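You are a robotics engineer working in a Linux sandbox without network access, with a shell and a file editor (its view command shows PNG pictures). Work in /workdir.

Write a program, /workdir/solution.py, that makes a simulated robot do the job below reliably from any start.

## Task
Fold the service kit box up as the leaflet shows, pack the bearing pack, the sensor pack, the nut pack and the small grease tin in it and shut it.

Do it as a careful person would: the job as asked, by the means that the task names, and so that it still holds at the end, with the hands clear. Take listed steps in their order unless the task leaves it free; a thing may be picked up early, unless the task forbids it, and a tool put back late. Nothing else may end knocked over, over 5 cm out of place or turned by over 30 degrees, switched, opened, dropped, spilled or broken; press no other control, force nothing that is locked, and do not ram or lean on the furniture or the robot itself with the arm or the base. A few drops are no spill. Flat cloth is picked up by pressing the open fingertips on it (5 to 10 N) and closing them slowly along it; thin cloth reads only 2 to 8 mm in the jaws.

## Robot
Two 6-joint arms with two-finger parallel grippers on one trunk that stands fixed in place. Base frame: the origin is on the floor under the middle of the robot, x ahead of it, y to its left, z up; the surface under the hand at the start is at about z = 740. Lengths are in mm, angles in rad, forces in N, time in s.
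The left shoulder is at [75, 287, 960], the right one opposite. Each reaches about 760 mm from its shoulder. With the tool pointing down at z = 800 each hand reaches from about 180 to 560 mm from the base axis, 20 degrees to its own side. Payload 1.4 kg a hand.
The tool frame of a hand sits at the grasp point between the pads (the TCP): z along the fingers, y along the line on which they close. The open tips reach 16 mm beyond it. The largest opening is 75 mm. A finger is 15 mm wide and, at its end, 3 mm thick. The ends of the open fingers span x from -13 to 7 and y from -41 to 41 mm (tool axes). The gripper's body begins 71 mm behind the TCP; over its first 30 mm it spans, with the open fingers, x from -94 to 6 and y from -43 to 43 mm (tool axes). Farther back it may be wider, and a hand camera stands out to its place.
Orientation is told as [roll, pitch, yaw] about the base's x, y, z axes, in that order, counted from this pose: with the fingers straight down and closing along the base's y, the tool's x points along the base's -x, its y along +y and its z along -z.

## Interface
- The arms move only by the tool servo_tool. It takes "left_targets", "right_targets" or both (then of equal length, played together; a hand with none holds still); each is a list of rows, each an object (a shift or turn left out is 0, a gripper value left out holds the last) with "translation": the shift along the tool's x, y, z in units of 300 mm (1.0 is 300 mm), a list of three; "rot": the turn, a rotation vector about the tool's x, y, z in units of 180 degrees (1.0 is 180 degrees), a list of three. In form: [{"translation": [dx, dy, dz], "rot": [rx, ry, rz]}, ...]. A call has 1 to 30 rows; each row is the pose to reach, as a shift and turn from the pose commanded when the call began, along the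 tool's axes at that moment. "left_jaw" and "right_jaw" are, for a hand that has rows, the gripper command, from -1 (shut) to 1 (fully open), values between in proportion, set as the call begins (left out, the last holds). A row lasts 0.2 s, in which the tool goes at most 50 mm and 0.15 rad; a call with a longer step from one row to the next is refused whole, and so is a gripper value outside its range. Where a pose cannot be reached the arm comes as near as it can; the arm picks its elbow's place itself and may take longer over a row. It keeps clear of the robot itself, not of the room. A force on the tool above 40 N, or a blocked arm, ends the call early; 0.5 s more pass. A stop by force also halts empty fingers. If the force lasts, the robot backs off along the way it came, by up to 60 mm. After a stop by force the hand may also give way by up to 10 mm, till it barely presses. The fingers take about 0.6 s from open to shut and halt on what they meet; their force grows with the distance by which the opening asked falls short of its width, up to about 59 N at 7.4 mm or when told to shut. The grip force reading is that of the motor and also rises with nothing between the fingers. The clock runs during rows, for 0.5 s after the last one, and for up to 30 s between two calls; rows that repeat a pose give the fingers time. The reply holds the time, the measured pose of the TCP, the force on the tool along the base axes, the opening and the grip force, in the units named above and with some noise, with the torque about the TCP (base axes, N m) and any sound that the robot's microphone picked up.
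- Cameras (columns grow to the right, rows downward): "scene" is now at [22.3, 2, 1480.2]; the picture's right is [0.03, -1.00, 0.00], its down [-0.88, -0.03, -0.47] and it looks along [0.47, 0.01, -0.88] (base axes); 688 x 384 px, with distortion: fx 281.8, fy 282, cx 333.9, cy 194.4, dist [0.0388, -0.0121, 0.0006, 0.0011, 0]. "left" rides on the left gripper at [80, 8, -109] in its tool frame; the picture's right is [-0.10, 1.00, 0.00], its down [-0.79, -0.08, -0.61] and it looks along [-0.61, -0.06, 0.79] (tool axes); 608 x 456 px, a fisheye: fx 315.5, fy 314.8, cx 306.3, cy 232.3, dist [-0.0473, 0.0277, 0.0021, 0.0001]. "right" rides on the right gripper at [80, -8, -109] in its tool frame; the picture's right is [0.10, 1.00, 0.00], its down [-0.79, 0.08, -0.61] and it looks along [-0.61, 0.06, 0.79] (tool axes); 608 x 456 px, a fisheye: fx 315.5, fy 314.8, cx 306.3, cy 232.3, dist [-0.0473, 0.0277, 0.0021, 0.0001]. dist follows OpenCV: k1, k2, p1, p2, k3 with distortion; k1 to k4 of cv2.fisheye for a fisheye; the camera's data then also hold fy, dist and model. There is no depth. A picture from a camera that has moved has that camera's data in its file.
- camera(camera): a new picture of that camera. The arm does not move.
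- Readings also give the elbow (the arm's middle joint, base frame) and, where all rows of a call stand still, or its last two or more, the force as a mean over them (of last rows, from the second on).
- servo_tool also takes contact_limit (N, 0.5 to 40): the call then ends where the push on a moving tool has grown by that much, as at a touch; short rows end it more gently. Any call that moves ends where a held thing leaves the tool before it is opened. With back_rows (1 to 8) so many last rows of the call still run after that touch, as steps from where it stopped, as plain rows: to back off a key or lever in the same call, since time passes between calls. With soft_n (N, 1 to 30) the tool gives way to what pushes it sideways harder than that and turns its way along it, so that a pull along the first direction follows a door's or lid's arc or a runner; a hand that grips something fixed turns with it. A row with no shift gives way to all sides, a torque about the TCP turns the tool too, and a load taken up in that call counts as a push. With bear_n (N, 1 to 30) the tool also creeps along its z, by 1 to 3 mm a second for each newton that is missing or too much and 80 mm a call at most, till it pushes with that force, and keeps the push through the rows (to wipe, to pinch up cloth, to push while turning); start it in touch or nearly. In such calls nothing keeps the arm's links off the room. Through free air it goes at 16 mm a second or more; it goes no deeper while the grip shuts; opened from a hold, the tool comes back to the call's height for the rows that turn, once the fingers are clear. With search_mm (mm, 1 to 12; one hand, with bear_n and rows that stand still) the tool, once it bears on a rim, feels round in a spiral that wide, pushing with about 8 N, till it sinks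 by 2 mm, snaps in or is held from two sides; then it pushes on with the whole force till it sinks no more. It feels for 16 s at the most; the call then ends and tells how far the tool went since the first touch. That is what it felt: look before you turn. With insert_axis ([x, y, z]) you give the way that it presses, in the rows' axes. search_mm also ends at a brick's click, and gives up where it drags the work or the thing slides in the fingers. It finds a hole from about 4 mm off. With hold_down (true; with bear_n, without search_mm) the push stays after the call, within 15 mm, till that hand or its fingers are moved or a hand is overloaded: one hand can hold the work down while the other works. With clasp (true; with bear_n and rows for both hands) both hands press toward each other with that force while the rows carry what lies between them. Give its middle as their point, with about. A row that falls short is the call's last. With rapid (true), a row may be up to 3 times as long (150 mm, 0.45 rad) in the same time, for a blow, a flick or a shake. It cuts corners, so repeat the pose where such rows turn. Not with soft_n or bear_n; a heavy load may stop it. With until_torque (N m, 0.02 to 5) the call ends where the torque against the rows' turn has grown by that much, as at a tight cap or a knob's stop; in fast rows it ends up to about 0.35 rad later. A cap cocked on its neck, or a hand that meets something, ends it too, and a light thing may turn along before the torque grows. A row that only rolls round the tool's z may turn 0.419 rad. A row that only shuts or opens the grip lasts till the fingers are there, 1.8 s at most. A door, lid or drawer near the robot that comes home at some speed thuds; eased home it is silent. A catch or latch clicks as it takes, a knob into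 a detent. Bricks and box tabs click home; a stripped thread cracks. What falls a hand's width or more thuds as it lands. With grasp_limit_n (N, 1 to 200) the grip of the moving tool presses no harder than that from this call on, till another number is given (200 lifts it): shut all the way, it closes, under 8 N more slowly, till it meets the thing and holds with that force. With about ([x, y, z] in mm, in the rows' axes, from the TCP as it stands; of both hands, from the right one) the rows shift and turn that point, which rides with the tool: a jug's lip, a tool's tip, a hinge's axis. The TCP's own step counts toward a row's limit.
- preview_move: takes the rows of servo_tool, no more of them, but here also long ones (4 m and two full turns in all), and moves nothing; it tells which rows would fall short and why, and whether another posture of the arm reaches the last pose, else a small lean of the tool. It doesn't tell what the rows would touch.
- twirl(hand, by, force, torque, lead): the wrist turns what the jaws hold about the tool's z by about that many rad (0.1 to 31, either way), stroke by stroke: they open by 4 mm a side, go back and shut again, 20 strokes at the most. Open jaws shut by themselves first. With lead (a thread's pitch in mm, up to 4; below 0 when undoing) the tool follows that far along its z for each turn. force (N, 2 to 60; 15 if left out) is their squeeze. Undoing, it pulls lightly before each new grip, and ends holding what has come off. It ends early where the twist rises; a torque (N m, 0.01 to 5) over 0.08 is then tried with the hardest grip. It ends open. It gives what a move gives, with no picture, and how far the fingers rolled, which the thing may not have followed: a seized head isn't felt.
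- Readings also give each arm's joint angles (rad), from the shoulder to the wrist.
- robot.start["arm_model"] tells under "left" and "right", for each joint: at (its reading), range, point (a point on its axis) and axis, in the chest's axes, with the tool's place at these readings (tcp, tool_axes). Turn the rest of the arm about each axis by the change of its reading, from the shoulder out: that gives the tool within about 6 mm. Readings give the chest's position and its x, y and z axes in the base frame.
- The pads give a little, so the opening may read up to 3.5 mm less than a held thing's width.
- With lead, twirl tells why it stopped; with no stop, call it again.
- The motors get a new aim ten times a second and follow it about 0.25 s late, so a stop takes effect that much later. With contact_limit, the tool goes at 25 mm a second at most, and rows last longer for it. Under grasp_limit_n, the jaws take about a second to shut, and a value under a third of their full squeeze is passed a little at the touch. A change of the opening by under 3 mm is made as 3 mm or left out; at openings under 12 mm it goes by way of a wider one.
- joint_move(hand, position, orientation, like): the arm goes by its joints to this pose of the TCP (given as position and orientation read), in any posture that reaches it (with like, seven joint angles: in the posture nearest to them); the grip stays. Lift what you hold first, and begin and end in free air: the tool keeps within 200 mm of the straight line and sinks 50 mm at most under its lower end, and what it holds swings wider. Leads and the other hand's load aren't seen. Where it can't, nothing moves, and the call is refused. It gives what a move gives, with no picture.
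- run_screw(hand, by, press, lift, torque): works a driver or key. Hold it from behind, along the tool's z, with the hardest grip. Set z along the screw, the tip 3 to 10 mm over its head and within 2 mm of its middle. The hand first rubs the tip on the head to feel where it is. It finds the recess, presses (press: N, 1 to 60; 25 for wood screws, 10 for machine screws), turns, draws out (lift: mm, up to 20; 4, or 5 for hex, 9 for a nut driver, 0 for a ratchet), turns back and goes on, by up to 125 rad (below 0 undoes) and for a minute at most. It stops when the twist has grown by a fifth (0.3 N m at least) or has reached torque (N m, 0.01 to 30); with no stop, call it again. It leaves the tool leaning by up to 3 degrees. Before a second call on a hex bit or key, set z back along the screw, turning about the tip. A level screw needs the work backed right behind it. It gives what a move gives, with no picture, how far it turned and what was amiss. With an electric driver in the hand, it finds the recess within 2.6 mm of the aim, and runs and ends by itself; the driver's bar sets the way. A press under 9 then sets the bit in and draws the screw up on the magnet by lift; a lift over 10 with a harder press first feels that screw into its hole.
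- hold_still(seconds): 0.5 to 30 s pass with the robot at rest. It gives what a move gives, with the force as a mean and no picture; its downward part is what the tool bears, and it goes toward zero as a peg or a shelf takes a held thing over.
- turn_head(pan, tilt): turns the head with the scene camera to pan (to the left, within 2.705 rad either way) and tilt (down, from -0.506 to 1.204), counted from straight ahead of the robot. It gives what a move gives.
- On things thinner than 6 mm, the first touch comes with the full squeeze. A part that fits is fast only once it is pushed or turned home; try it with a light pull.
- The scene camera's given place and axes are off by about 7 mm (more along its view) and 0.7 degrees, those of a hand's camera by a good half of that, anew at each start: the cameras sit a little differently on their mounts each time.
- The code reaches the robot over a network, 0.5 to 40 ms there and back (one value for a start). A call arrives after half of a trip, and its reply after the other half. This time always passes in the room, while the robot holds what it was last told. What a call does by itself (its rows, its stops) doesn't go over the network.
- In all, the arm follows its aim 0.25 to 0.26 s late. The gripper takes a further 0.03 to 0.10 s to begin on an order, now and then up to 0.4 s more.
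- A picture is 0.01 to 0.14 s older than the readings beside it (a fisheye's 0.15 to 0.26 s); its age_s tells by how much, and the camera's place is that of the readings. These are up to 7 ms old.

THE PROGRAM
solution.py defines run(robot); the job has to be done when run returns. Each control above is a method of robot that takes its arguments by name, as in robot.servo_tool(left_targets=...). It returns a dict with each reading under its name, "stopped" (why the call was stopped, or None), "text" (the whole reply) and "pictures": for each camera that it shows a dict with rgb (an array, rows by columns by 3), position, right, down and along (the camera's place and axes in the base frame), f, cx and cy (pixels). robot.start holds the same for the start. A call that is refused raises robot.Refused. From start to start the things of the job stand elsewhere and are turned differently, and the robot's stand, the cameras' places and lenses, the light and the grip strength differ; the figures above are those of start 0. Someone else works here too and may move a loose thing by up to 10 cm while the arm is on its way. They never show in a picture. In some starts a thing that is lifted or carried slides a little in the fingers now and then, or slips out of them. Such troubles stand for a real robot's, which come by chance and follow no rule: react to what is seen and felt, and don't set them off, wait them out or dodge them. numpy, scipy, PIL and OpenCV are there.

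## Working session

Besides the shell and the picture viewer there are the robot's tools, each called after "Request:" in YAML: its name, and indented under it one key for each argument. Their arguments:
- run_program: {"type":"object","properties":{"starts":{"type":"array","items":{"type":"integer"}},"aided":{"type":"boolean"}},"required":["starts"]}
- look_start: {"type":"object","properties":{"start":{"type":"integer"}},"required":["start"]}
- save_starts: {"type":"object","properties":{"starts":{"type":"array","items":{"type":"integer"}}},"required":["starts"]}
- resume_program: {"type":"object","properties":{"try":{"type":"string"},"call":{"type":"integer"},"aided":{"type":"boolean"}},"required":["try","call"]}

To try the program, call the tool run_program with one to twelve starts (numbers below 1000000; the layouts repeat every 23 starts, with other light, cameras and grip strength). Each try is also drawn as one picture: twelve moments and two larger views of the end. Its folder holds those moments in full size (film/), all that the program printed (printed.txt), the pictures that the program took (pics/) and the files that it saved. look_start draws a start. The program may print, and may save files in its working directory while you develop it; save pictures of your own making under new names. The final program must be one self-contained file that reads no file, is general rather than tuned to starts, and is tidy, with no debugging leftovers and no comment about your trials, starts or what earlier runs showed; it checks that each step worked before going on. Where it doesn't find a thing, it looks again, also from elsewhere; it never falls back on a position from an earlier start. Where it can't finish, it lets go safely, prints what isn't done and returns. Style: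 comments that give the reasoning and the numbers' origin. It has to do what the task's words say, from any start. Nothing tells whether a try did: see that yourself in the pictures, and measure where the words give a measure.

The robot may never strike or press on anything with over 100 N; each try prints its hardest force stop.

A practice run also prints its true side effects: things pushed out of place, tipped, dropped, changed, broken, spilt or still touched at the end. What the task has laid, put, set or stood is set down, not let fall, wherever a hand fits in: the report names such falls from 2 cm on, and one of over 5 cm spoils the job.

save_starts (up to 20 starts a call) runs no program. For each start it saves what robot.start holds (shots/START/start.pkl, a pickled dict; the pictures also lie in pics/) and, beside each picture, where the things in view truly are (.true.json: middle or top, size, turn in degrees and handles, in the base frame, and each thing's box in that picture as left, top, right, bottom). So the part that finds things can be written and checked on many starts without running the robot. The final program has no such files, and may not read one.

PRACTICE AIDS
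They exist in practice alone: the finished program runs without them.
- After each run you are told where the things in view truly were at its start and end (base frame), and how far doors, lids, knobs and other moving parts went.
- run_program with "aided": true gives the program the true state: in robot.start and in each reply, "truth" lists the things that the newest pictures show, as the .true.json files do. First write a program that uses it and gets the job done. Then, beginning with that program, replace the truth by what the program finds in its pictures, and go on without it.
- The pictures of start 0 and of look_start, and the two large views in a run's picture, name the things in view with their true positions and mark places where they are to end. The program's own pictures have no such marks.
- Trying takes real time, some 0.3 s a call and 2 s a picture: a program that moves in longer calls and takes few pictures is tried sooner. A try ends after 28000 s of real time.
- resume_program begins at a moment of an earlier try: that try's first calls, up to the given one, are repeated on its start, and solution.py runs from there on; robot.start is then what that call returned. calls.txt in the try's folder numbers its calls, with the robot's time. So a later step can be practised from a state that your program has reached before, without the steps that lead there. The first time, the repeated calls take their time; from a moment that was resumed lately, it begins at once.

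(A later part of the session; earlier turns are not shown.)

```bash
cd /workdir; ls; ls src dev runs; cat src/a_geom.py
```

```text
dev
geo_fit.py
pics
runs
shots
solution.py
src
start0
summ.py
truth_pose.json
dev:
body.py
cal1.pkl
cal_s1.py
exp.py
exp_cal.py
fit0.py
fit1.py
fit2.py
fit3.py
kfit.py
kin.py
off.py
rig.py
t.py
tips.py
util.py

runs:
002_start1
004_start0
005_start0
006_start1
007_start1
008_start1
009_start1
010_start1
011_start1
012_start1
013_start1
014_start1
015_start1
016_start1
017_start1
018_start1
019_start1
020_start1
021_start1
022_start1
023_start1
024_start1
025_start1
026_start1
027_start1

src:
a_geom.py
b_box.py
c_arms.py
import numpy as np
import cv2
from scipy.spatial.transform import Rotation

HANDS = ("left", "right")
OTHER = {"left": "right", "right": "left"}
TABLE = 740.0                      # height of the table top, from the task
UP = np.array([0.0, 0.0, 1.0])


class Trouble(Exception):
    """A step cannot be done or did not work."""


# ---------------------------------------------------------------- frames
# Poses are 4 x 4 matrices; lengths are in mm, and angles in the job's steps are in degrees.

def unit(v):
    v = np.asarray(v, float)
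    return v / np.linalg.norm(v)


def rotation(vector):
    return cv2.Rodrigues(np.asarray(vector, float))[0]


def rotvec(R):
    return Rotation.from_matrix(R).as_rotvec()


def rx(a):
    c, s = np.cos(a), np.sin(a)
    return np.array([[1, 0, 0], [0, c, -s], [0, s, c]])


def ry(a):
    c, s = np.cos(a), np.sin(a)
    return np.array([[c, 0, s], [0, 1, 0], [-s, 0, c]])


def rz(a):
    c, s = np.cos(a), np.sin(a)
    return np.array([[c, -s, 0], [s, c, 0], [0, 0, 1]])


def sin(degrees):
    return np.sin(np.radians(degrees))


def cos(degrees):
    return np.cos(np.radians(degrees))


def frame(p=(0, 0, 0), R=None):
    T = np.eye(4)
    T[:3, 3] = p
    if R is not None:
        T[:3, :3] = R
    return T


def inverse(T):
    return frame(-T[:3, :3].T @ T[:3, 3], T[:3, :3].T)


def apply(T, points):
    return np.asarray(points, float) @ T[:3, :3].T + T[:3, 3]


def turn(T, vectors):
    return np.asarray(vectors, float) @ T[:3, :3].T


def separation(A, B):
    """Distance (mm) and angle (rad) between two poses."""
    trace = np.sum(A[:3, :3] * B[:3, :3])
    return np.linalg.norm(A[:3, 3] - B[:3, 3]), np.arccos(np.clip((trace - 1) / 2, -1, 1))


def blend(A, B, s, about=(0, 0, 0)):
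    """The pose at the fraction s from A to B; the point `about` of the tool goes straight."""
    R = A[:3, :3] @ rotation(s * rotvec(A[:3, :3].T @ B[:3, :3]))
    return frame((1 - s) * apply(A, about) + s * apply(B, about) - R @ about, R)


def axes(z, x):
    """The rotation whose z is given and whose x is as near to the given one as can be."""
    z = unit(z)
    x = unit(np.asarray(x, float) - z * np.dot(x, z))
    return np.stack([x, np.cross(z, x), z], 1)


def raised(T, height):
    return frame((0, 0, height)) @ T


def on_table(x, y, yaw):
    return frame((x, y, TABLE), rz(yaw))


# ---------------------------------------------------------------- the arms
# Link lengths and joint ranges are those of robot.start["arm_model"], without its locked third joint.

DOWN = np.diag([-1.0, 1.0, -1.0])
SIGN = {"left": -1.0, "right": 1.0}
Q_LOW = np.array([-2.583, -1.536, 0.035, -1.536, 0.035, -2.059])
Q_HIGH = np.array([3.019, 2.059, 3.054, 1.536, 3.107, 2.059])
TOOL = np.array([[0.0, 0, 1], [0, 1, 0], [-1, 0, 0]])
TIP = 16.0                         # the fingertips reach this far beyond the TCP


def shoulder(hand):
    return np.array([60, -300 * SIGN[hand], 960.0])


def links(hand, q):
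    s = SIGN[hand]
    T1 = frame(shoulder(hand), rz(s * q[0]))
    T2 = T1 @ frame((20, 0, 0), ry(q[1]))
    T3 = T2 @ frame((0, 0, 264), ry(q[2] - np.pi / 2))
    T4 = T3 @ frame((245, 0, 60), ry(q[3]))
    T5 = T4 @ frame((73.9, 0, 0), rz(-s * (q[4] - np.pi / 2)))
    T6 = T5 @ frame((0, 0, 0), rx(s * q[5]))
    return T1, T2, T3, T4, T5, T6, T6 @ frame((166.4, 0, -44), TOOL)


def forward(hand, q):
    return links(hand, q)[-1]


def solve(hand, T):
    """Joint angles for a tool pose, and the room left to the nearest limit (below 0: out of reach)."""
    s = SIGN[hand]
    R = T[:3, :3]
    w = T[:3, 3] - 166.4 * R[:, 2] - 44 * R[:, 0] - shoulder(hand)
    pan = np.arctan2(w[1], w[0])
    M = rz(-pan) @ R @ TOOL.T
    swing = np.arcsin(np.clip(M[1, 0], -1, 1))
    pitch = np.arctan2(-M[2, 0], M[0, 0])
    roll = np.arctan2(-M[1, 2], M[1, 1])
    r, z = np.hypot(w[0], w[1]) - 20 - 73.9 * np.cos(pitch), w[2] + 73.9 * np.sin(pitch)
    forearm, span = np.hypot(245, 60), np.hypot(r, z)
    bend = np.arccos(np.clip((span ** 2 - 264 ** 2 - forearm ** 2) / (2 * 264 * forearm), -1, 1))
    lift = np.arctan2(r, z) - np.arctan2(forearm * np.sin(bend), 264 + forearm * np.cos(bend))
    elbow = bend + np.arctan2(60, 245)
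    wrist = (pitch - lift - elbow + 1.5 * np.pi) % (2 * np.pi) - np.pi
    q = np.array([s * pan, lift, elbow, wrist, np.pi / 2 - s * swing, s * roll])
    return q, min((q - Q_LOW).min(), (Q_HIGH - q).min(), (264 + forearm - 5 - span) / 100)


def joint_axes(hand, L):
    s = SIGN[hand]
    return np.array([s * L[0][:3, 2], L[1][:3, 1], L[2][:3, 1], L[3][:3, 1], -s * L[4][:3, 2], s * L[5][:3, 0]])


def joint_torques(hand, q, force, point):
    """Torques (N m) with which the joints exert this force at a point of the tool."""
    L = links(hand, q)
    arms = apply(L[6], point) - np.array([T[:3, 3] for T in L[:6]])
    return np.cross(joint_axes(hand, L), arms) @ force / 1000


def gravity_torques(hand, q):
    """Rough torques of the arm's own weight; only their pattern matters, their scale is fitted."""
    L = links(hand, q)
    A = joint_axes(hand, L)
    torques, moment, total = np.zeros(6), np.zeros(3), 0.0
    for j, centre, mass in ((5, (70, 0, 0), 0.9), (4, (0, 0, 0), 0.0), (3, (40, 0, 0), 0.5),
                            (2, (120, 0, 50), 1.0), (1, (0, 0, 130), 1.2)):
        moment = moment + mass * apply(L[j], centre)
        total += mass
        lever = moment - total * L[j][:3, 3]
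        torques[j] = 9.81e-3 * (A[j, 1] * lever[0] - A[j, 0] * lever[1])
    return torques


def nudge(x):
    """A small motion: mm, and turns as mm at a lever of 200 mm."""
    return frame(x[:3], rotation(np.asarray(x[3:6]) / 200))


def true_pose(hand, q, errors):
    """Where the tool is when the motors read q. errors: joint offsets, sag, and the shoulder's misplacement."""
    S = frame(shoulder(hand))
    bent = q + (errors[:6] + gravity_torques(hand, q) * errors[6:12]) / 100
    return S @ nudge(errors[12:18]) @ inverse(S) @ forward(hand, bent)


def read_pose(reply, hand):
    return frame(reply[hand + "_position"], Rotation.from_euler("xyz", reply[hand + "_orientation"]).as_matrix() @ DOWN)


# ---------------------------------------------------------------- the arms' bulk, as balls (x, y, z, radius)

def string(a, b, radius, count):
    return [(*p, radius) for p in np.linspace(a, b, count)]


def finger_balls():
    """One finger with its pad at y = 0: a wedge, measured in the hand cameras' pictures."""
    balls = []
    for z, thick, back in ((14.5, 3, -6), (7, 4, -12), (0, 5.3, -18), (-8, 7, -23), (-16, 9, -29), (-28, 14.5, -37),
                           (-42, 20, -47), (-56, 25, -66)):
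        r = thick / 2
        balls += string((6 - r, r, z), (back + r, r, z), r, 3 if z > 5 else 4)
    return np.array(balls)


FINGER = finger_balls()
WRIST = np.array(string((0, -12, 0), (0, 12, 0), 33, 2) + string((20, 0, 30), (74, 0, 58), 31, 3))
FOREARM = np.array(string((0, 0, 0), (50, 0, 55), 42, 3) + string((80, 0, 60), (235, 0, 60), 33, 7))
UPPER_ARM = np.array(string((0, 0, 40), (0, 0, 240), 42, 6))
_hand_balls = {}


def hand_balls(hand, opening):
    """Fingers first, then the gripper's body, its motor and the camera on its stalk."""
    key = hand, round(opening)
    if key not in _hand_balls:
        finger = FINGER + (0, key[1] / 2, 0, 0)
        half, y = max(50, key[1] / 2 + 28) - 12, -8 * SIGN[hand]
        rest = [b for x in (-82, -57, -31, -5) for b in string((x, -half, -76), (x, half, -76), 12.5, 6)]
        rest += string((-44, 0, -105), (-44, 0, -180), 31, 4)
        rest += string((-10, y, -112), (65, y, -114), 10, 5) + [(88, y, -119, 24)]
        _hand_balls[key] = np.vstack([finger, finger * (1, -1, 1, 1), rest])
    return _hand_balls[key]


def place_balls(T, balls):
    return np.column_stack([apply(T, balls[:, :3]), balls[:, 3]])


def arm_balls(hand, q, opening, tool=None):
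    L = links(hand, q)
    return np.vstack([place_balls(L[6] if tool is None else tool, hand_balls(hand, opening)),
                      place_balls(L[3], WRIST), place_balls(L[2], FOREARM), place_balls(L[1], UPPER_ARM)])


def ball_gap(A, B):
    a, b = A[:, :3], B[:, :3]
    squares = (a * a).sum(1)[:, None] + (b * b).sum(1) - 2 * a @ b.T
    return (np.sqrt(np.maximum(squares, 0)) - A[:, 3, None] - B[:, 3]).min()


def trunk_gap(balls):
    """Gap to the plate that the arms stand on: it ends at x = 168, between z = 873 and 893."""
    balls = balls[:-len(UPPER_ARM)]
    d = np.column_stack([balls[:, 0] - 168, abs(balls[:, 2] - 883) - 10])
    return (np.linalg.norm(np.maximum(d, 0), axis=1) + np.minimum(d.max(1), 0) - balls[:, 3]).min()
```

```bash
cd /workdir; cat src/b_box.py src/c_arms.py
```

```text
# ---------------------------------------------------------------- the box
# The blank, measured in pictures of it. Its frame: origin under the middle of the floor, y toward the lid.
# Names end in + or - for the two halves. Each panel: parent, a point of its crease, the way it runs
# from the crease when flat, and its convex outline.

CARD = 3.0


def blank():
    def both(*half):
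        return list(half) + [(-x, y) for x, y in half[::-1]]

    panels = {
        "floor": (None, (0, 0), (1, 0), both((91.5, -76.6), (91.5, 76.7))),
        "front": ("floor", (0, -76.6), (0, -1), both((92, -127.55), (92, -76.6))),
        "top": ("front", (0, -127.55), (0, -1), both((89, -134.4), (90, -127.55))),
        "inner": ("top", (0, -134.4), (0, -1), both((86.5, -182.7), (89, -134.4))),
        "back": ("floor", (0, 76.7), (0, 1), both((91, 76.7), (91, 127.4))),
        "lid": ("back", (0, 127.4), (0, 1), both((87, 127.4), (87, 270.4))),
        "flap": ("lid", (0, 270.4), (0, 1), both((82, 270.4), (70, 313.4))),
    }
    for end, s in (("+", 1), ("-", -1)):
        def half(*points):
            return [(s * x, y) for x, y in points[::s]]

        panels["side" + end] = ("floor", (s * 91.5, 0), (s, 0),
                                half((91.5, -73.2), (142.9, -73.2), (142.9, 73.2), (91.5, 73.2)))
        panels["front ear" + end] = ("side" + end, (s * 117, -73.2), (0, -1),
                                     half((93.5, -131.8), (131.5, -131.8), (141, -112), (141, -73.2), (93.5, -73.2)))
        panels["back ear" + end] = ("side" + end, (s * 117, 73.2), (0, 1),
                                    half((93.5, 73.2), (141, 73.2), (141, 112), (131.5, 131.8), (93.5, 131.8)))
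        panels["wing" + end] = ("lid", (s * 87, 199), (s, 0),
                                half((87, 134), (100.5, 139.5), (114, 153), (123, 168), (129.6, 182), (129.6, 248),
                                     (87, 264.3)))
    return panels


class Panel:
    def __init__(self, parent, point, way, outline):
        self.parent = parent
        # The crease's frame: x along the flat panel, z toward the inside of the box; folding turns x toward z.
        self.crease = frame((*point, CARD / 2), axes(UP, (*way, 0)))
        self.outline = np.array(outline, float)
        sides = np.roll(self.outline, -1, 0) - self.outline
        self.normals = sides[:, ::-1] * (1, -1) / np.linalg.norm(sides, axis=1)[:, None]
        self.offsets = (self.normals * self.outline).sum(1)
        self.length = ((self.outline - point) @ way).max()


PANELS = {name: Panel(*data) for name, data in blank().items()}
CREASES = [name for name in PANELS if name != "floor"]


def panel_frames(base, angles):
    """For each panel, the motion that takes its points in the flat blank to their place."""
    frames = {"floor": base}
    for name in CREASES:
        panel = PANELS[name]
        fold = frame(R=ry(-np.radians(angles[name])))
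        frames[name] = frames[panel.parent] @ panel.crease @ fold @ inverse(panel.crease)
    return frames


class Shape:
    """The box in one pose and state of folding."""

    def __init__(self, base, angles):
        self.base, self.angles = base, dict(angles)
        self.frames = panel_frames(base, angles)
        self.backward = {name: inverse(T) for name, T in self.frames.items()}

    def but(self, base=None, **angles):
        return Shape(self.base if base is None else base, {**self.angles, **angles})

    def crease(self, name, along=0.0):
        panel = PANELS[name]
        return self.frames[panel.parent] @ panel.crease @ frame((0, along, 0))

    def corners(self, name):
        outline = PANELS[name].outline
        return apply(self.frames[name], np.column_stack([outline, np.full(len(outline), CARD / 2)]))

    def gap(self, balls, skip=()):
        least = np.inf
        for name, panel in PANELS.items():
            if name not in skip:
                p = apply(self.backward[name], balls[:, :3])
                beside = np.maximum((p[:, :2] @ panel.normals.T - panel.offsets).max(1), 0)
                least = min(least, (np.hypot(beside, p[:, 2] - CARD / 2) - balls[:, 3]).min() - CARD / 2)
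        return least


# ---------------------------------------------------------------- moving the arms
# The joints are springs with friction. To exert a force, the aim is set off by the joints' give under it,
# and to get where it is told, each joint is aimed beyond its goal by the play that friction leaves.

STIFFNESS = np.array([80, 80, 80, 10, 10, 10.0])               # N m / rad, from lag against force readings
PLAY = np.array([0.004, 0.009, 0.008, 0.006, 0.004, 0.006])     # rad, from lag in free air
ROW_TIME = 0.2


class Key:
    """A pose of a hand, with the force that it is to exert at a point of the tool."""

    def __init__(self, pose, force=(0, 0, 0), point=(0, 0, TIP)):
        self.pose, self.force, self.point = pose, np.asarray(force, float), np.asarray(point, float)

    def pushing(self, force):
        return Key(self.pose, force, self.point)

    def shifted(self, shift):
        return Key(frame(shift) @ self.pose, (0, 0, 0), self.point)


def key_at(base, place, R, point=(0, 0, TIP), force=(0, 0, 0)):
    """The key that has a point of the tool at a place; place, R and force are in the frame `base`."""
    return Key(base @ frame(np.asarray(place, float) - R @ point, R), turn(base, force), point)


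class Arms:
    def __init__(self, robot, errors):
        self.robot, self.errors, self.reply = robot, errors, robot.start
        self.command, self.goal, self.give, self.play, self.key = {}, {}, {}, {}, {}
        self.jaw = {hand: self.opening(hand) for hand in HANDS}
        for hand in HANDS:
            self.restart(hand)

    def restart(self, hand):
        """Go on from where the hand stands, as the robot does after a call that ended early."""
        self.command[hand] = read_pose(self.reply, hand)
        self.goal[hand], self.give[hand], self.play[hand] = self.joints(hand), np.zeros(6), np.zeros(6)
        self.key[hand] = Key(self.pose(hand))

    def joints(self, hand):
        return solve(hand, read_pose(self.reply, hand))[0]

    def pose(self, hand):
        return true_pose(hand, self.joints(hand), self.errors(hand))

    def opening(self, hand):
        return self.reply[hand + "_opening"]

    def joints_for(self, hand, pose):
        """Motor angles that truly bring the tool to this pose, and the room to their limits."""
        told = pose
        for _ in range(3):
            told = told @ inverse(true_pose(hand, solve(hand, told)[0], self.errors(hand))) @ pose
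        return solve(hand, told)

    def move(self, speed=80, spin=40, jaws=None, grip=None, rest=1, **paths):
        """Lead hands through lists of keys, in step, at so many mm and degrees a second."""
        paths = {hand: [self.key[hand]] + (keys if isinstance(keys, list) else [keys]) for hand, keys in paths.items()}
        rows = {hand: [] for hand in paths}
        for i in range(max(len(keys) for keys in paths.values()) - 1):
            legs = {hand: (keys[min(i, len(keys) - 1)], keys[min(i + 1, len(keys) - 1)]) for hand, keys in paths.items()}
            count = 1
            for a, b in legs.values():
                way = np.linalg.norm(apply(a.pose, b.point) - apply(b.pose, b.point))
                angle = np.degrees(separation(a.pose, b.pose)[1])
                # Forces change by 4 N a row at most, so that nothing is struck.
                count = max(count, way / (speed * ROW_TIME), angle / (spin * ROW_TIME), np.linalg.norm(a.force - b.force) / 4)
            for hand, (a, b) in legs.items():
                for s in np.linspace(0, 1, int(np.ceil(count)) + 1)[1:]:
                    q, room = self.joints_for(hand, blend(a.pose, b.pose, s, b.point))
                    if room < 0:
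                        raise Trouble(f"a pose is out of the {hand} arm's reach")
                    torques = (1 - s) * joint_torques(hand, q, a.force, a.point) + s * joint_torques(hand, q, b.force, b.point)
                    rows[hand].append((q, torques / STIFFNESS))
        for hand, keys in paths.items():
            self.key[hand] = keys[-1]
        return self.play_rows(rows, jaws, grip, rest)

    def move_joints(self, hand, path, jaws=None):
        """Go through free air along a line of joint angles."""
        rows = []
        for a, b in zip([self.goal[hand]] + path[:-1], path):
            count = int(max(abs(b - a).max() / 0.1, separation(forward(hand, a), forward(hand, b))[0] / 32)) + 1
            rows += [(a + (b - a) * s, np.zeros(6)) for s in np.linspace(0, 1, count + 1)[1:]]
        self.key[hand] = Key(true_pose(hand, path[-1], self.errors(hand)))
        return self.play_rows({hand: rows}, jaws, None, 1)

    def play_rows(self, rows, jaws, grip, rest):
        """Send rows of (joint angles, give); True if they ran to their end."""
        aims = {hand: [self.command[hand]] for hand in rows}
        for hand, steps in rows.items():
            for q, give in steps + steps[-1:] * rest:
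                self.play[hand] = np.clip(self.play[hand] + 3 * (q - self.goal[hand]), -PLAY, PLAY)
                self.goal[hand], self.give[hand] = q, give
                aims[hand].append(forward(hand, np.clip(q + self.play[hand] + give, Q_LOW + 0.005, Q_HIGH - 0.005)))
        # A row may be 50 mm and 0.15 rad long.
        fine = {hand: [] for hand in rows}
        for i in range(len(aims[hand]) - 1):
            gaps = np.max([separation(poses[i], poses[i + 1]) for poses in aims.values()], 0)
            for s in np.linspace(0, 1, int(max(gaps / (48, 0.145))) + 2)[1:]:
                for hand, poses in aims.items():
                    fine[hand].append(blend(poses[i], poses[i + 1], s))
        extras = {} if grip is None else {"grasp_limit_n": grip}
        for hand, opening in (jaws or {}).items():
            extras[hand + "_jaw"], self.jaw[hand] = min(opening / 37.5 - 1, 1.0), opening
        for first in range(0, len(fine[hand]), 30):
            for hand, poses in fine.items():
                steps = [inverse(self.command[hand]) @ T for T in poses[first:first + 30]]
                extras[hand + "_targets"] = [{"translation": (T[:3, 3] / 300).tolist(), "rot": (rotvec(T[:3, :3]) / np.pi).tolist()}
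                                             for T in steps]
                self.command[hand] = poses[first:first + 30][-1]
            self.reply = self.robot.servo_tool(**extras)
            extras = {}
            if self.reply["stopped"] or any("reach" in name for name in self.reply):
                print("STOP", self.reply["stopped"], [self.reply[k] for k in self.reply if "reach" in k])  # DEV
                for hand in rows:
                    self.restart(hand)
                return False
        return True

    def wait(self, seconds):
        self.reply = self.robot.hold_still(seconds=seconds)
```

```bash
cd /workdir/dev; cat exp.py; cat cal_s1.py; cat util.py; cat rig.py
```

```text
def run(robot):
    g=Rig(robot,CAL)
    B=frame((389,69,740),rz(np.radians(-2.7)));V=lambda *v:B[:3,:3]@v
    P=lambda x,y,z,a=0:at(B,(x,y,z),(0,0,-1),rz(a)@(-1,1,0))
    def sh(t):
        T=inverse(B)@g.pose('left');b=g.truth['service kit box'];print(t,b['centre'][:2],b['yaw'],apply(T,(0,0,16)),'F',B[:3,:3].T@g.r['left_contact_force'],g.r['left_torque'][2])
    g.move(left=P(0,60,40),right=frame((300,-300,950),DOWN),joint=True,speed=150);g.cam('left')
    y=60
    for F,d in ((5,1),(10,-1),(20,1)):
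        g.move(left=P(0,y,8));g.move(left=P(0,y,3),force=dict(left=V(0,0,-F)));sh('press')
        for mu in (.3,.45,.6,.75,.9):
            y+=d*10
            g.move(left=P(0,y,3),force=dict(left=V(0,d*mu*F,-F)),speed=20);sh(f'{F} {mu}')
        y=apply(inverse(B)@g.pose('left'),(0,0,16))[1]
        g.move(left=P(0,y,3),force=dict(left=V(0,0,-F)),hold=8);g.move(left=P(0,y,30),hold=8);g.cam('left')
    a=0
    g.move(left=P(0,y,8));g.move(left=P(0,y,3),force=dict(left=V(0,0,-10)));sh('press')
    for i in range(3):
        a+=.15;g.move(left=P(0,y,3,a),force=dict(left=V(0,0,-10)),speed=40);sh(f'turn {a}')
    g.move(left=P(0,y,30,a),hold=8);g.cam('left');sh('up')
CAL={h:np.array(v) for h,v in {'left': [0.154, -2.482, 1.954, -0.735, 0.378, 4.941, -0.0, 0.185, 0.319, 1.209, 1.53, 0.0, 5.96, 2.284, -1.857, -0.671, -3.23, -0.31], 'right': [0.425, 1.3, -0.124, 7.8, 0.131, 0.583, -0.0, 0.077, -0.164, 1.321, 0.751, 0.0, 18.013, -1.716, -1.458, -0.724, -3.672, 0.85]}.items()}
import json,glob,numpy as np,cv2,pickle
from PIL import Image
from scipy.spatial.transform import Rotation as Rot
np.set_printoptions(precision=2,suppress=True,linewidth=170)
def load(f):
    d=json.load(open(f[:-4]+'.json')); d['rgb']=np.array(Image.open(f).convert('RGB'))
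    for k in('position','right','down','along','dist'): d[k]=np.array(d[k],float)
    return d
def pose(p):
    R=np.stack([p['right'],p['down'],p['along']],1); U,_,V=np.linalg.svd(R)
    T=np.eye(4);T[:3,:3]=U@V;T[:3,3]=p['position'];return T
def proj(p,T,X):
    c=(X-T[:3,3])@T[:3,:3]; d=p['dist']
    if p['model']=='fisheye':
        r=np.hypot(c[...,0],c[...,1])+1e-9; th=np.arctan2(r,c[...,2]); t2=th*th
        k=th*(1+t2*(d[0]+t2*(d[1]+t2*(d[2]+t2*d[3]))))/r
        return np.stack([p['cx']+p['f']*k*c[...,0],p['cy']+p['fy']*k*c[...,1]],-1)
    x=c[...,0]/c[...,2];y=c[...,1]/c[...,2];r2=x*x+y*y;k=1+r2*(d[0]+r2*(d[1]+r2*d[4]))
    return np.stack([p['cx']+p['f']*(x*k+2*d[2]*x*y+d[3]*(r2+2*x*x)),p['cy']+p['fy']*(y*k+d[2]*(r2+2*y*y)+2*d[3]*x*y)],-1)
def boxT(x,y,a,z=740):
    T=np.eye(4);T[:3,:3]=Rot.from_euler('z',a).as_matrix();T[:3,3]=x,y,z;return T
def topview(p,T,B,z=3,s=2,xr=(-170,170),yr=(-220,350)):
    xs=np.arange(xr[1],xr[0],-1/s);ys=np.arange(yr[1],yr[0],-1/s)
    X,Y=np.meshgrid(xs,ys,indexing='ij');P=np.stack([X,Y,0*X+z],-1)@B[:3,:3].T+B[:3,3]
    uv=proj(p,T,P).astype(np.float32)
    return cv2.remap(p['rgb'],uv[...,0],uv[...,1],cv2.INTER_CUBIC)
def montage(ims,n,out):
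    ims=[Image.fromarray(i) if isinstance(i,np.ndarray) else i for i in ims]
    w=max(i.width for i in ims);h=max(i.height for i in ims)
    M=Image.new('RGB',(w*n,h*((len(ims)+n-1)//n)))
    for i,im in enumerate(ims): M.paste(im,(w*(i%n),h*(i//n)))
    M.save(out)
import pickle
np.set_printoptions(precision=1,suppress=True,linewidth=170)
MOUNT={'left':frame((79.8,8.1,-109.1),Rot.from_matrix([[-.0977,-.7872,-.6089],[.9952,-.0774,-.0595],[0,-.6118,.791]]).as_matrix()),
       'right':frame((80.1,-7.4,-108.6),Rot.from_matrix([[.0975,-.7871,-.6091],[.9952,.0768,.06],[0,-.612,.7908]]).as_matrix())}
def small(x): return frame(x[:3],rotation(np.asarray(x[3:6])/200))
def gravity(hand,q):
    L=links(hand,q);t=np.zeros(6);mom=np.zeros(3);tot=0
    for j,c,m,ax in((5,(70,0,0),.9,L[5][:3,0]*SIGN[hand]),(4,(0,0,0),0,-L[4][:3,2]*SIGN[hand]),(3,(40,0,0),.5,L[3][:3,1]),(2,(120,0,50),1.,L[2][:3,1]),(1,(0,0,130),1.2,L[1][:3,1])):
        mom=mom+m*apply(L[j],c);tot+=m;a=mom-tot*L[j][:3,3]
        t[j]=9.81e-3*(ax[1]*a[0]-ax[0]*a[1])
    return t
def true_pose(hand,q,x):
    S=frame((60,-300*SIGN[hand],960))
    return S@small(x[12:18])@inverse(S)@fk(hand,q+(x[:6]+gravity(hand,q)*x[6:12])/100)
FRICTION=np.array([.004,.009,.008,.006,.004,.006])
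STIFF=np.array([80,80,80,10,10,10.])
def jacobian(hand,q,point):
    L=links(hand,q);s=SIGN[hand];A=np.array([s*L[0][:3,2],L[1][:3,1],L[2][:3,1],L[3][:3,1],-s*L[4][:3,2],s*L[5][:3,0]]);p=apply(L[6],point)
    return np.cross(A,[p-T[:3,3] for T in L[:6]]).T,A.T
def pose_of(r,h): return frame(r[h+'_position'],Rot.from_euler('xyz',r[h+'_orientation']).as_matrix()@DOWN)
class Rig:
    def __init__(s,robot,cal):
        s.robot=robot;s.cal=cal;s.r=robot.start;s.cmd={h:pose_of(s.r,h) for h in HANDS};s.truth={};s.note(s.r);s.log=[]
        s.aim={h:s.pose(h) for h in HANDS};s.push={h:np.zeros(6) for h in HANDS};s.klog=[]
    def note(s,r):
        if 'left_position' in r: s.r=r
        for t in r.get('truth',[]): s.truth[t['name'].replace('service kit box ','')]=t
    def q(s,h): return ik(h,pose_of(s.r,h))[0]
    def pose(s,h): return true_pose(h,s.q(h),s.cal[h])
    def joints_for(s,h,T):
        W=T
        for i in range(4):
            q,m=ik(h,W);W=W@inverse(true_pose(h,q,s.cal[h]))@T
        return ik(h,W)
    def move(s,speed=100,hold=1,jaws={},joint=False,force={},point={},torque={},**kw):
        paths={h:kw.pop(h) for h in HANDS if h in kw}
        paths={h:[s.aim[h]]+(list(p) if isinstance(p,list) else [p]) for h,p in paths.items()}
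        n=max(len(p) for p in paths.values());Q={h:[] for h in paths}
        for h,p in paths.items():
            p+= [p[-1]]*(n-len(p))
            m=min(s.joints_for(h,T)[1] for T in p[1:])
            if m<0.02: print('MARGIN',h,m,s.joints_for(h,p[-1])[0].round(2).tolist())
        for i in range(n-1):
            k=1
            for h,p in paths.items():
                a,b=p[i],p[i+1];ang=np.linalg.norm(rotvec(a[:3,:3].T@b[:3,:3]))
                if joint: ang=max(ang,abs(s.joints_for(h,a)[0]-s.joints_for(h,b)[0]).sum()*.8)
                k=max(k,int(np.ceil(max(np.linalg.norm(a[:3,3]-b[:3,3])/(speed*.2),ang/min(.12,speed*.002)))))
            for h,p in paths.items():
                qa,qb=s.joints_for(h,p[i])[0],s.joints_for(h,p[i+1])[0]
                Q[h]+=[qa+(qb-qa)*(j+1)/k if joint else s.joints_for(h,blend(p[i],p[i+1],(j+1)/k))[0] for j in range(k)]
        P={}
        for h in paths:
            prev=s.joints_for(h,s.aim[h])[0];f=np.clip(ik(h,s.cmd[h])[0]-prev-s.push[h],-FRICTION,FRICTION);P[h]=[]
            F=np.array(force.get(h,(0,0,0)),float);p0=s.push[h]
            for i,q in enumerate(Q[h]+[Q[h][-1]]*max(hold,4 if len(Q[h])<3 else 0)):
                Fi=F if F.ndim==1 else np.array([np.interp(i+1,np.linspace(0,len(Q[h]),len(F)),F[:,k]) for k in range(3)])
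                Jv,Jw=jacobian(h,q,point.get(h,(0,0,16)));want=(Jv.T@Fi/1000+Jw.T@np.array(torque.get(h,(0,0,0)),float))/STIFF;e=want-s.push[h];s.push[h]=s.push[h]+e*min(1,.03/(abs(e).max()+1e-9))
                f=np.clip(f+(q-prev)*3,-FRICTION,FRICTION);prev=q;P[h].append(fk(h,q+f+s.push[h]))
            s.aim[h]=paths[h][-1]
        for h in P:
            if np.linalg.norm((s.cmd[h]-P[h][0])[:3,3])>48: print('BIG first row',np.linalg.norm((s.cmd[h]-P[h][0])[:3,3]))
        W={h:jaws.get(h,s.r[h+'_opening']) for h in HANDS};G=[]
        for i in range(0,len(P[h]),2):
            A={k:arm_balls(k,ik(k,P[k][i] if k in P else s.cmd[k])[0],W[k]) for k in HANDS};G.append((gap(*A.values()),min(plate_gap(A[k]) for k in P)))
        G=np.min(G,0)
        if G[0]<8 or G[1]<15: print('GAP arms,plate',G)
        for h,w in jaws.items(): kw[h+'_jaw']=w/37.5-1
        for i in range(0,len(P[h]),30):
            for h in P:
                I=inverse(s.cmd[h]);kw[h+'_targets']=[dict(translation=list((I@p)[:3,3]/300),rot=list(rotvec((I@p)[:3,:3])/np.pi)) for p in P[h][i:i+30]]
                s.cmd[h]=P[h][i:i+30][-1]
            r=s.robot.servo_tool(**kw);s.note(r)
            for h in P: s.klog.append((h,ik(h,s.cmd[h])[0],s.q(h),r[h+'_contact_force'],r[h+'_torque']))
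            odd=[f'{k}: {r[k]}' for k in r if 'reach' in k]
            if r['stopped'] or odd:
                print('STOP',r['stopped'],odd)
                for h in P: s.cmd[h]=pose_of(r,h);s.aim[h]=s.pose(h)
                if odd: raise RuntimeError('short')
                break
        return r
    def cam(s,c):
        r=s.robot.camera(camera=c);s.note(r);s.log.append((c,s.r,r['pictures'][c],dict(s.truth)));return r['pictures'][c]
    def box(s):
        t=s.truth['service kit box'];return frame((*t['centre'][:2],740),rz(np.radians(t['yaw'])))
    def show(s,tag,B,hands=HANDS):
        t=s.truth['service kit box'];o=f"{tag} t={s.r['time_s']} box {t['centre']} {t['yaw']} {t['tilt']} | "+' '.join(f"{''.join(w[0] for w in k.split())}={v['now']:.0f}" for k,v in s.truth.items() if abs(v.get('now',0))>.4)
        for h in hands:
            T=inverse(B)@s.pose(h);o+=f" | {h[0]} tip {apply(T,(0,0,16))} lag {B[:3,:3].T@(s.aim[h]-s.pose(h))[:3,3]} F {B[:3,:3].T@s.r[h+'_contact_force']} w {s.r[h+'_opening']}"
        print(o)
def at(B,p,z,x,off=(0,0,16)):
    R=tool_axes(z,x);return B@frame(np.asarray(p,float)-R@off,R)
```

```bash
cd /workdir/dev; cat fit0.py; echo ------; cat fit3.py; echo -----; cat tips.py; ls ../runs/027_start1 ../runs/027_start1/film ../shots/1 ../shots/1/pics
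```

```text
from util import *
from kin import *
from scipy.optimize import least_squares,minimize
from scipy.ndimage import map_coordinates
HALF=[(0,-183),(35,-183),(35,-185),(70,-185),(70,-183),(88,-183),(88,-134),(90,-131),(134,-131),(142,-112),(142.5,-73),(142.5,73),(142,112),(134,130),(94,130),(87,131),(87,133),(101,139),(115,155),(126,180),(126,250),(87,265),(87,270.4),(82,270.4),(72,314),(0,314)]
def outline(H,step=4):
    P=np.array(list(H)+[(-x,y) for x,y in H[::-1][1:-1]],float);pts=[];N=[]
    for a,b in zip(P,np.roll(P,-1,0)):
        L=np.linalg.norm(b-a)
        if L<8: continue
        n=int(L/step);t=(b-a)/L
        for s in np.linspace(3,L-3,n): pts.append(a+t*s);N.append([t[1],-t[0]])
    return np.array(pts),np.array(N)
def cardness(rgb):
    f=cv2.GaussianBlur(rgb.astype(np.float32),(0,0),0.7)
    c=np.clip((f[...,0]-f[...,1]*0.9)/(f[...,0]+f[...,1]+1)*8,-1,1)
    dark=cv2.dilate((f.max(2)<85).astype(np.uint8),np.ones((5,5)))>0
    return c,dark
def samp(im,uv,o=1): return map_coordinates(im,[uv[...,1],uv[...,0]],order=o,cval=0)
def delta(x,c): return frame(c+x[:3])@frame(R=rotation(x[3:]/200))@frame(-c)
def fit(p,T,B,piv,H=HALF):
    c,dark=cardness(p['rgb']);c=c*~dark
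    P,N=outline(H)
    W=lambda Q,z:apply(B,np.c_[Q,z+0*Q[:,0]])
    x=np.zeros(6)
    for sg in(12,5,2):
        cb=cv2.GaussianBlur(c,(0,0),sg);I=W(P-N*sg*1.2,2);O=W(P+N*sg*1.2,2)
        f=lambda x:-(samp(cb,proj(p,delta(x,piv)@T,I))-samp(cb,proj(p,delta(x,piv)@T,O))).mean()+2e-4*(x[:3]**2).sum()+2e-5*(x[3:]**2).sum()
        x=minimize(f,x,method='Powell',options=dict(xtol=0.05,ftol=1e-4)).x
    f3=cv2.GaussianBlur(p['rgb'].astype(np.float32),(0,0),0.6);g=f3[...,0]-f3[...,1]
    for it in range(4):
        C=delta(x,piv)@T;cam=apply(inverse(B),C[:3,3])
        z=np.where(((cam[:2]-P)*N).sum(1)>0,0,3.)
        X=W(P,z);uv=proj(p,C,X);t=proj(p,C,W(P+N[:,::-1]*[1,-1]*.1,z))-uv;n=t[:,::-1]*[1,-1];n/=np.linalg.norm(n,axis=1)[:,None]
        n*=np.sign(((proj(p,C,W(P+N*.1,z))-uv)*n).sum(1))[:,None]
        s=np.arange(-6,6.01,0.25);U=uv[:,None]+s[None,:,None]*n[:,None]
        G=-np.gradient(samp(g,U,3),axis=1)*4;k=G.argmax(1)
        ok=(G.max(1)>12)&(samp(dark*1.,U).max(1)==0)&(U.min((1,2))>2)&(U[...,0].max(1)<605)&(U[...,1].max(1)<453)&(k>0)&(k<48)
        tg=uv+s[k][:,None]*n
        r=least_squares(lambda x:((proj(p,delta(x,piv)@T,X[ok])-tg[ok])*n[ok]).sum(1),x,loss='cauchy',f_scale=0.7);x=r.x
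    return delta(x,piv)@T,x,np.median(np.abs(r.fun)),ok,tg,z
if __name__=='__main__':
    tp=json.load(open('../truth_pose.json'));B=boxT(*tp[1])
    log=pickle.load(open('../runs/006_start1/log.pkl','rb'));out=[];tv=[]
    for h,Tc,r in log[1:]:
        p=r['pictures'][h];T=pose(p);piv=np.array(r[h+'_position'])
        C,x,e,ok,tg,z=fit(p,T,B,piv)
        print(h,x[:3].round(1),np.degrees(x[3:]/200).round(1),round(e,2),ok.sum())
        out.append((h,r,C,e,ok.sum()))
        im=topview(p,C,B,s=3).astype(float);im[im.max(2)<80]=np.nan;tv.append(im.astype(np.float16)) if e<0.8 and len(tv)<14 else 0
    pickle.dump(out,open('cal1.pkl','wb'))
    m=np.nan_to_num(np.nanmedian(np.array(tv).astype(np.float32),0)).astype(np.uint8).copy()
    Q=np.array(list(HALF)+[(-x,y) for x,y in HALF[::-1]],float)
    cv2.polylines(m,[np.int32(np.c_[350-Q[:,1],170-Q[:,0]]*3)],True,(255,0,255),1)
    Image.fromarray(m).save('../pics/m1.png')
------
exec(open('kin.py').read());exec(open('rig.py').read())
from scipy.optimize import least_squares
out=pickle.load(open('cal1.pkl','rb'));cal={}
for hand,m in(('left',[4.79,-1.39,0,-.22,-.44,-.9]),('right',[5.25,1.2,-1.9,.1,.65,-1.09])):
    D=[(ik(h,pose_of(r,h))[0],C) for h,r,C,e,n in out if h==hand]
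    def res(x):
        R=[]
        for q,C in D:
            F=true_pose(hand,q,x);G=C@inverse(MOUNT[hand]@small(m+x[18:24]));R.append(np.r_[(F-G)[:3,3],rotvec(F[:3,:3]@G[:3,:3].T)*200])
        return np.r_[np.ravel(R),x*np.r_[[.2]*6,[.5]*6,[.1]*6,[2]*6]]
    r=least_squares(res,np.zeros(24));print(r.fun[:-24].reshape(-1,6).std(0),r.x);cal[hand]=r.x[:18].round(3).tolist()
open('cal_s1.py','w').write('CAL={h:np.array(v) for h,v in %r.items()}\n'%cal)
-----
from util import *
from kin import *
from scipy.optimize import least_squares
from scipy.ndimage import map_coordinates
def samp(im,uv,o=1): return map_coordinates(im,[uv[...,1],uv[...,0]],order=o,mode='nearest')
ZK=np.array([16,0,-15,-30,-45.])
def model(par,g=37.5):
    t=par[:5];xs=par[5:9];P=[];Tn=[]
    for sg in(-1,1):
        poly=[(6,g+t[i],ZK[i]) for i in range(4,-1,-1)]+[(6,g,16)]+[(xs[i],g,ZK[i]) for i in range(4)]
        poly=np.array(poly)*[1,sg,1]
        for k,(a,b) in enumerate(zip(poly[:-1],poly[1:])):
            for s in (np.linspace(.1,.9,5) if k!=4 else [.4,.45,.5,.55,.6]): P.append(a+s*(b-a));Tn.append(unit(b-a)*sg)
    return np.array(P),np.array(Tn)
def mount(x): return frame(x[:3],rotation(x[3:]/200))
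par=np.array([2.3,5.5,9,15,22,-6,-16,-27,-38.])
D=[]
for s in range(26):
  d=pickle.load(open(f'../shots/{s}/start.pkl','rb'))
  for h in HANDS:
    p=d['pictures'][h];W=frame(d[h+'_position'],Rot.from_euler('xyz',d[h+'_orientation']).as_matrix()@DOWN)
    D.append(dict(p=p,M=inverse(W)@pose(p),g=cv2.GaussianBlur(p['rgb'].max(2).astype(np.float32),(0,0),.7),x=np.zeros(6),h=h))
def geo(d,par):
    P,Tn=model(par);C=d['M']@mount(d['x']);uv=proj(d['p'],C,P);t=proj(d['p'],C,P+Tn*.1)-uv;t/=np.linalg.norm(t,axis=1)[:,None]
    return uv,np.c_[-t[:,1],t[:,0]]
for d in D:
    uv,n=geo(d,par);g=np.log(d['g']+10);best=-1e9
    sh=np.stack(np.meshgrid(np.arange(-24,25,2),np.arange(-24,25,2)),-1).reshape(-1,1,2)
    for k in(.95,1,1.05):
        u=(uv-uv.mean(0))*k+uv.mean(0);sc=(samp(g,u+sh+3*n)-samp(g,u+sh-3*n)).mean(1)
        if sc.max()>best: best=sc.max();tg=u+sh[sc.argmax()]
    d['x']=least_squares(lambda x:np.r_[(proj(d['p'],d['M']@mount(x),model(par)[0])-tg).ravel()/5,x/[3,3,3,1,1,1]],np.zeros(6)).x
for it in range(8):
    A=[];b=[]
    for d in D:
        uv,n=geo(d,par);s=np.arange(-5,5.01,.1);G=np.gradient(samp(d['g'],uv[:,None]+s[None,:,None]*n[:,None],3),axis=1);tg=uv+s[G.argmax(1)][:,None]*n
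        f=lambda x,par:np.r_[((proj(d['p'],d['M']@mount(x),model(par)[0])-tg)*n).sum(1),x/[3,3,3,1,1,1]*1.0]
        r=least_squares(f,d['x'],args=(par,),loss='soft_l1',f_scale=.7);d['x']=r.x;r0=f(r.x,par);w=1/np.sqrt(1+(r0/.7)**2);d['e']=np.median(abs(r0))
        Jx=np.stack([(f(r.x+e*1e-3,par)-r0)/1e-3 for e in np.eye(6)],1)*w[:,None];Jp=np.stack([(f(r.x,par+e*1e-3)-r0)/1e-3 for e in np.eye(9)],1)*w[:,None]
        A.append(Jp-Jx@np.linalg.lstsq(Jx,Jp,rcond=None)[0]);b.append(r0*w)
    par-=np.linalg.lstsq(np.vstack(A),np.concatenate(b),rcond=None)[0]
    print(par,np.median([d['e'] for d in D]),max(d['e'] for d in D))
for h in HANDS:
    X=np.array([d['x'] for d in D if d['h']==h]);print(h,X.mean(0),X.std(0));np.set_printoptions(precision=4);print(np.mean([d['M'] for d in D if d['h']==h],0))
print(D[2]['x'],D[3]['x'])
../runs/027_start1:
calls.txt
film
film.png
pics
printed.txt
solution.py

../runs/027_start1/film:
00_0s.png
01_6s.png
02_11s.png
03_19s.png
04_25s.png
05_31s.png
06_31s.png
07_37s.png
08_42s.png
09_48s.png
10_55s.png
11_59s.png

../shots/1:
pics
start.pkl

../shots/1/pics:
000_left.json
000_left.png
000_left.true.json
000_right.json
000_right.png
000_right.true.json
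000_scene.json
000_scene.png
000_scene.true.json
```

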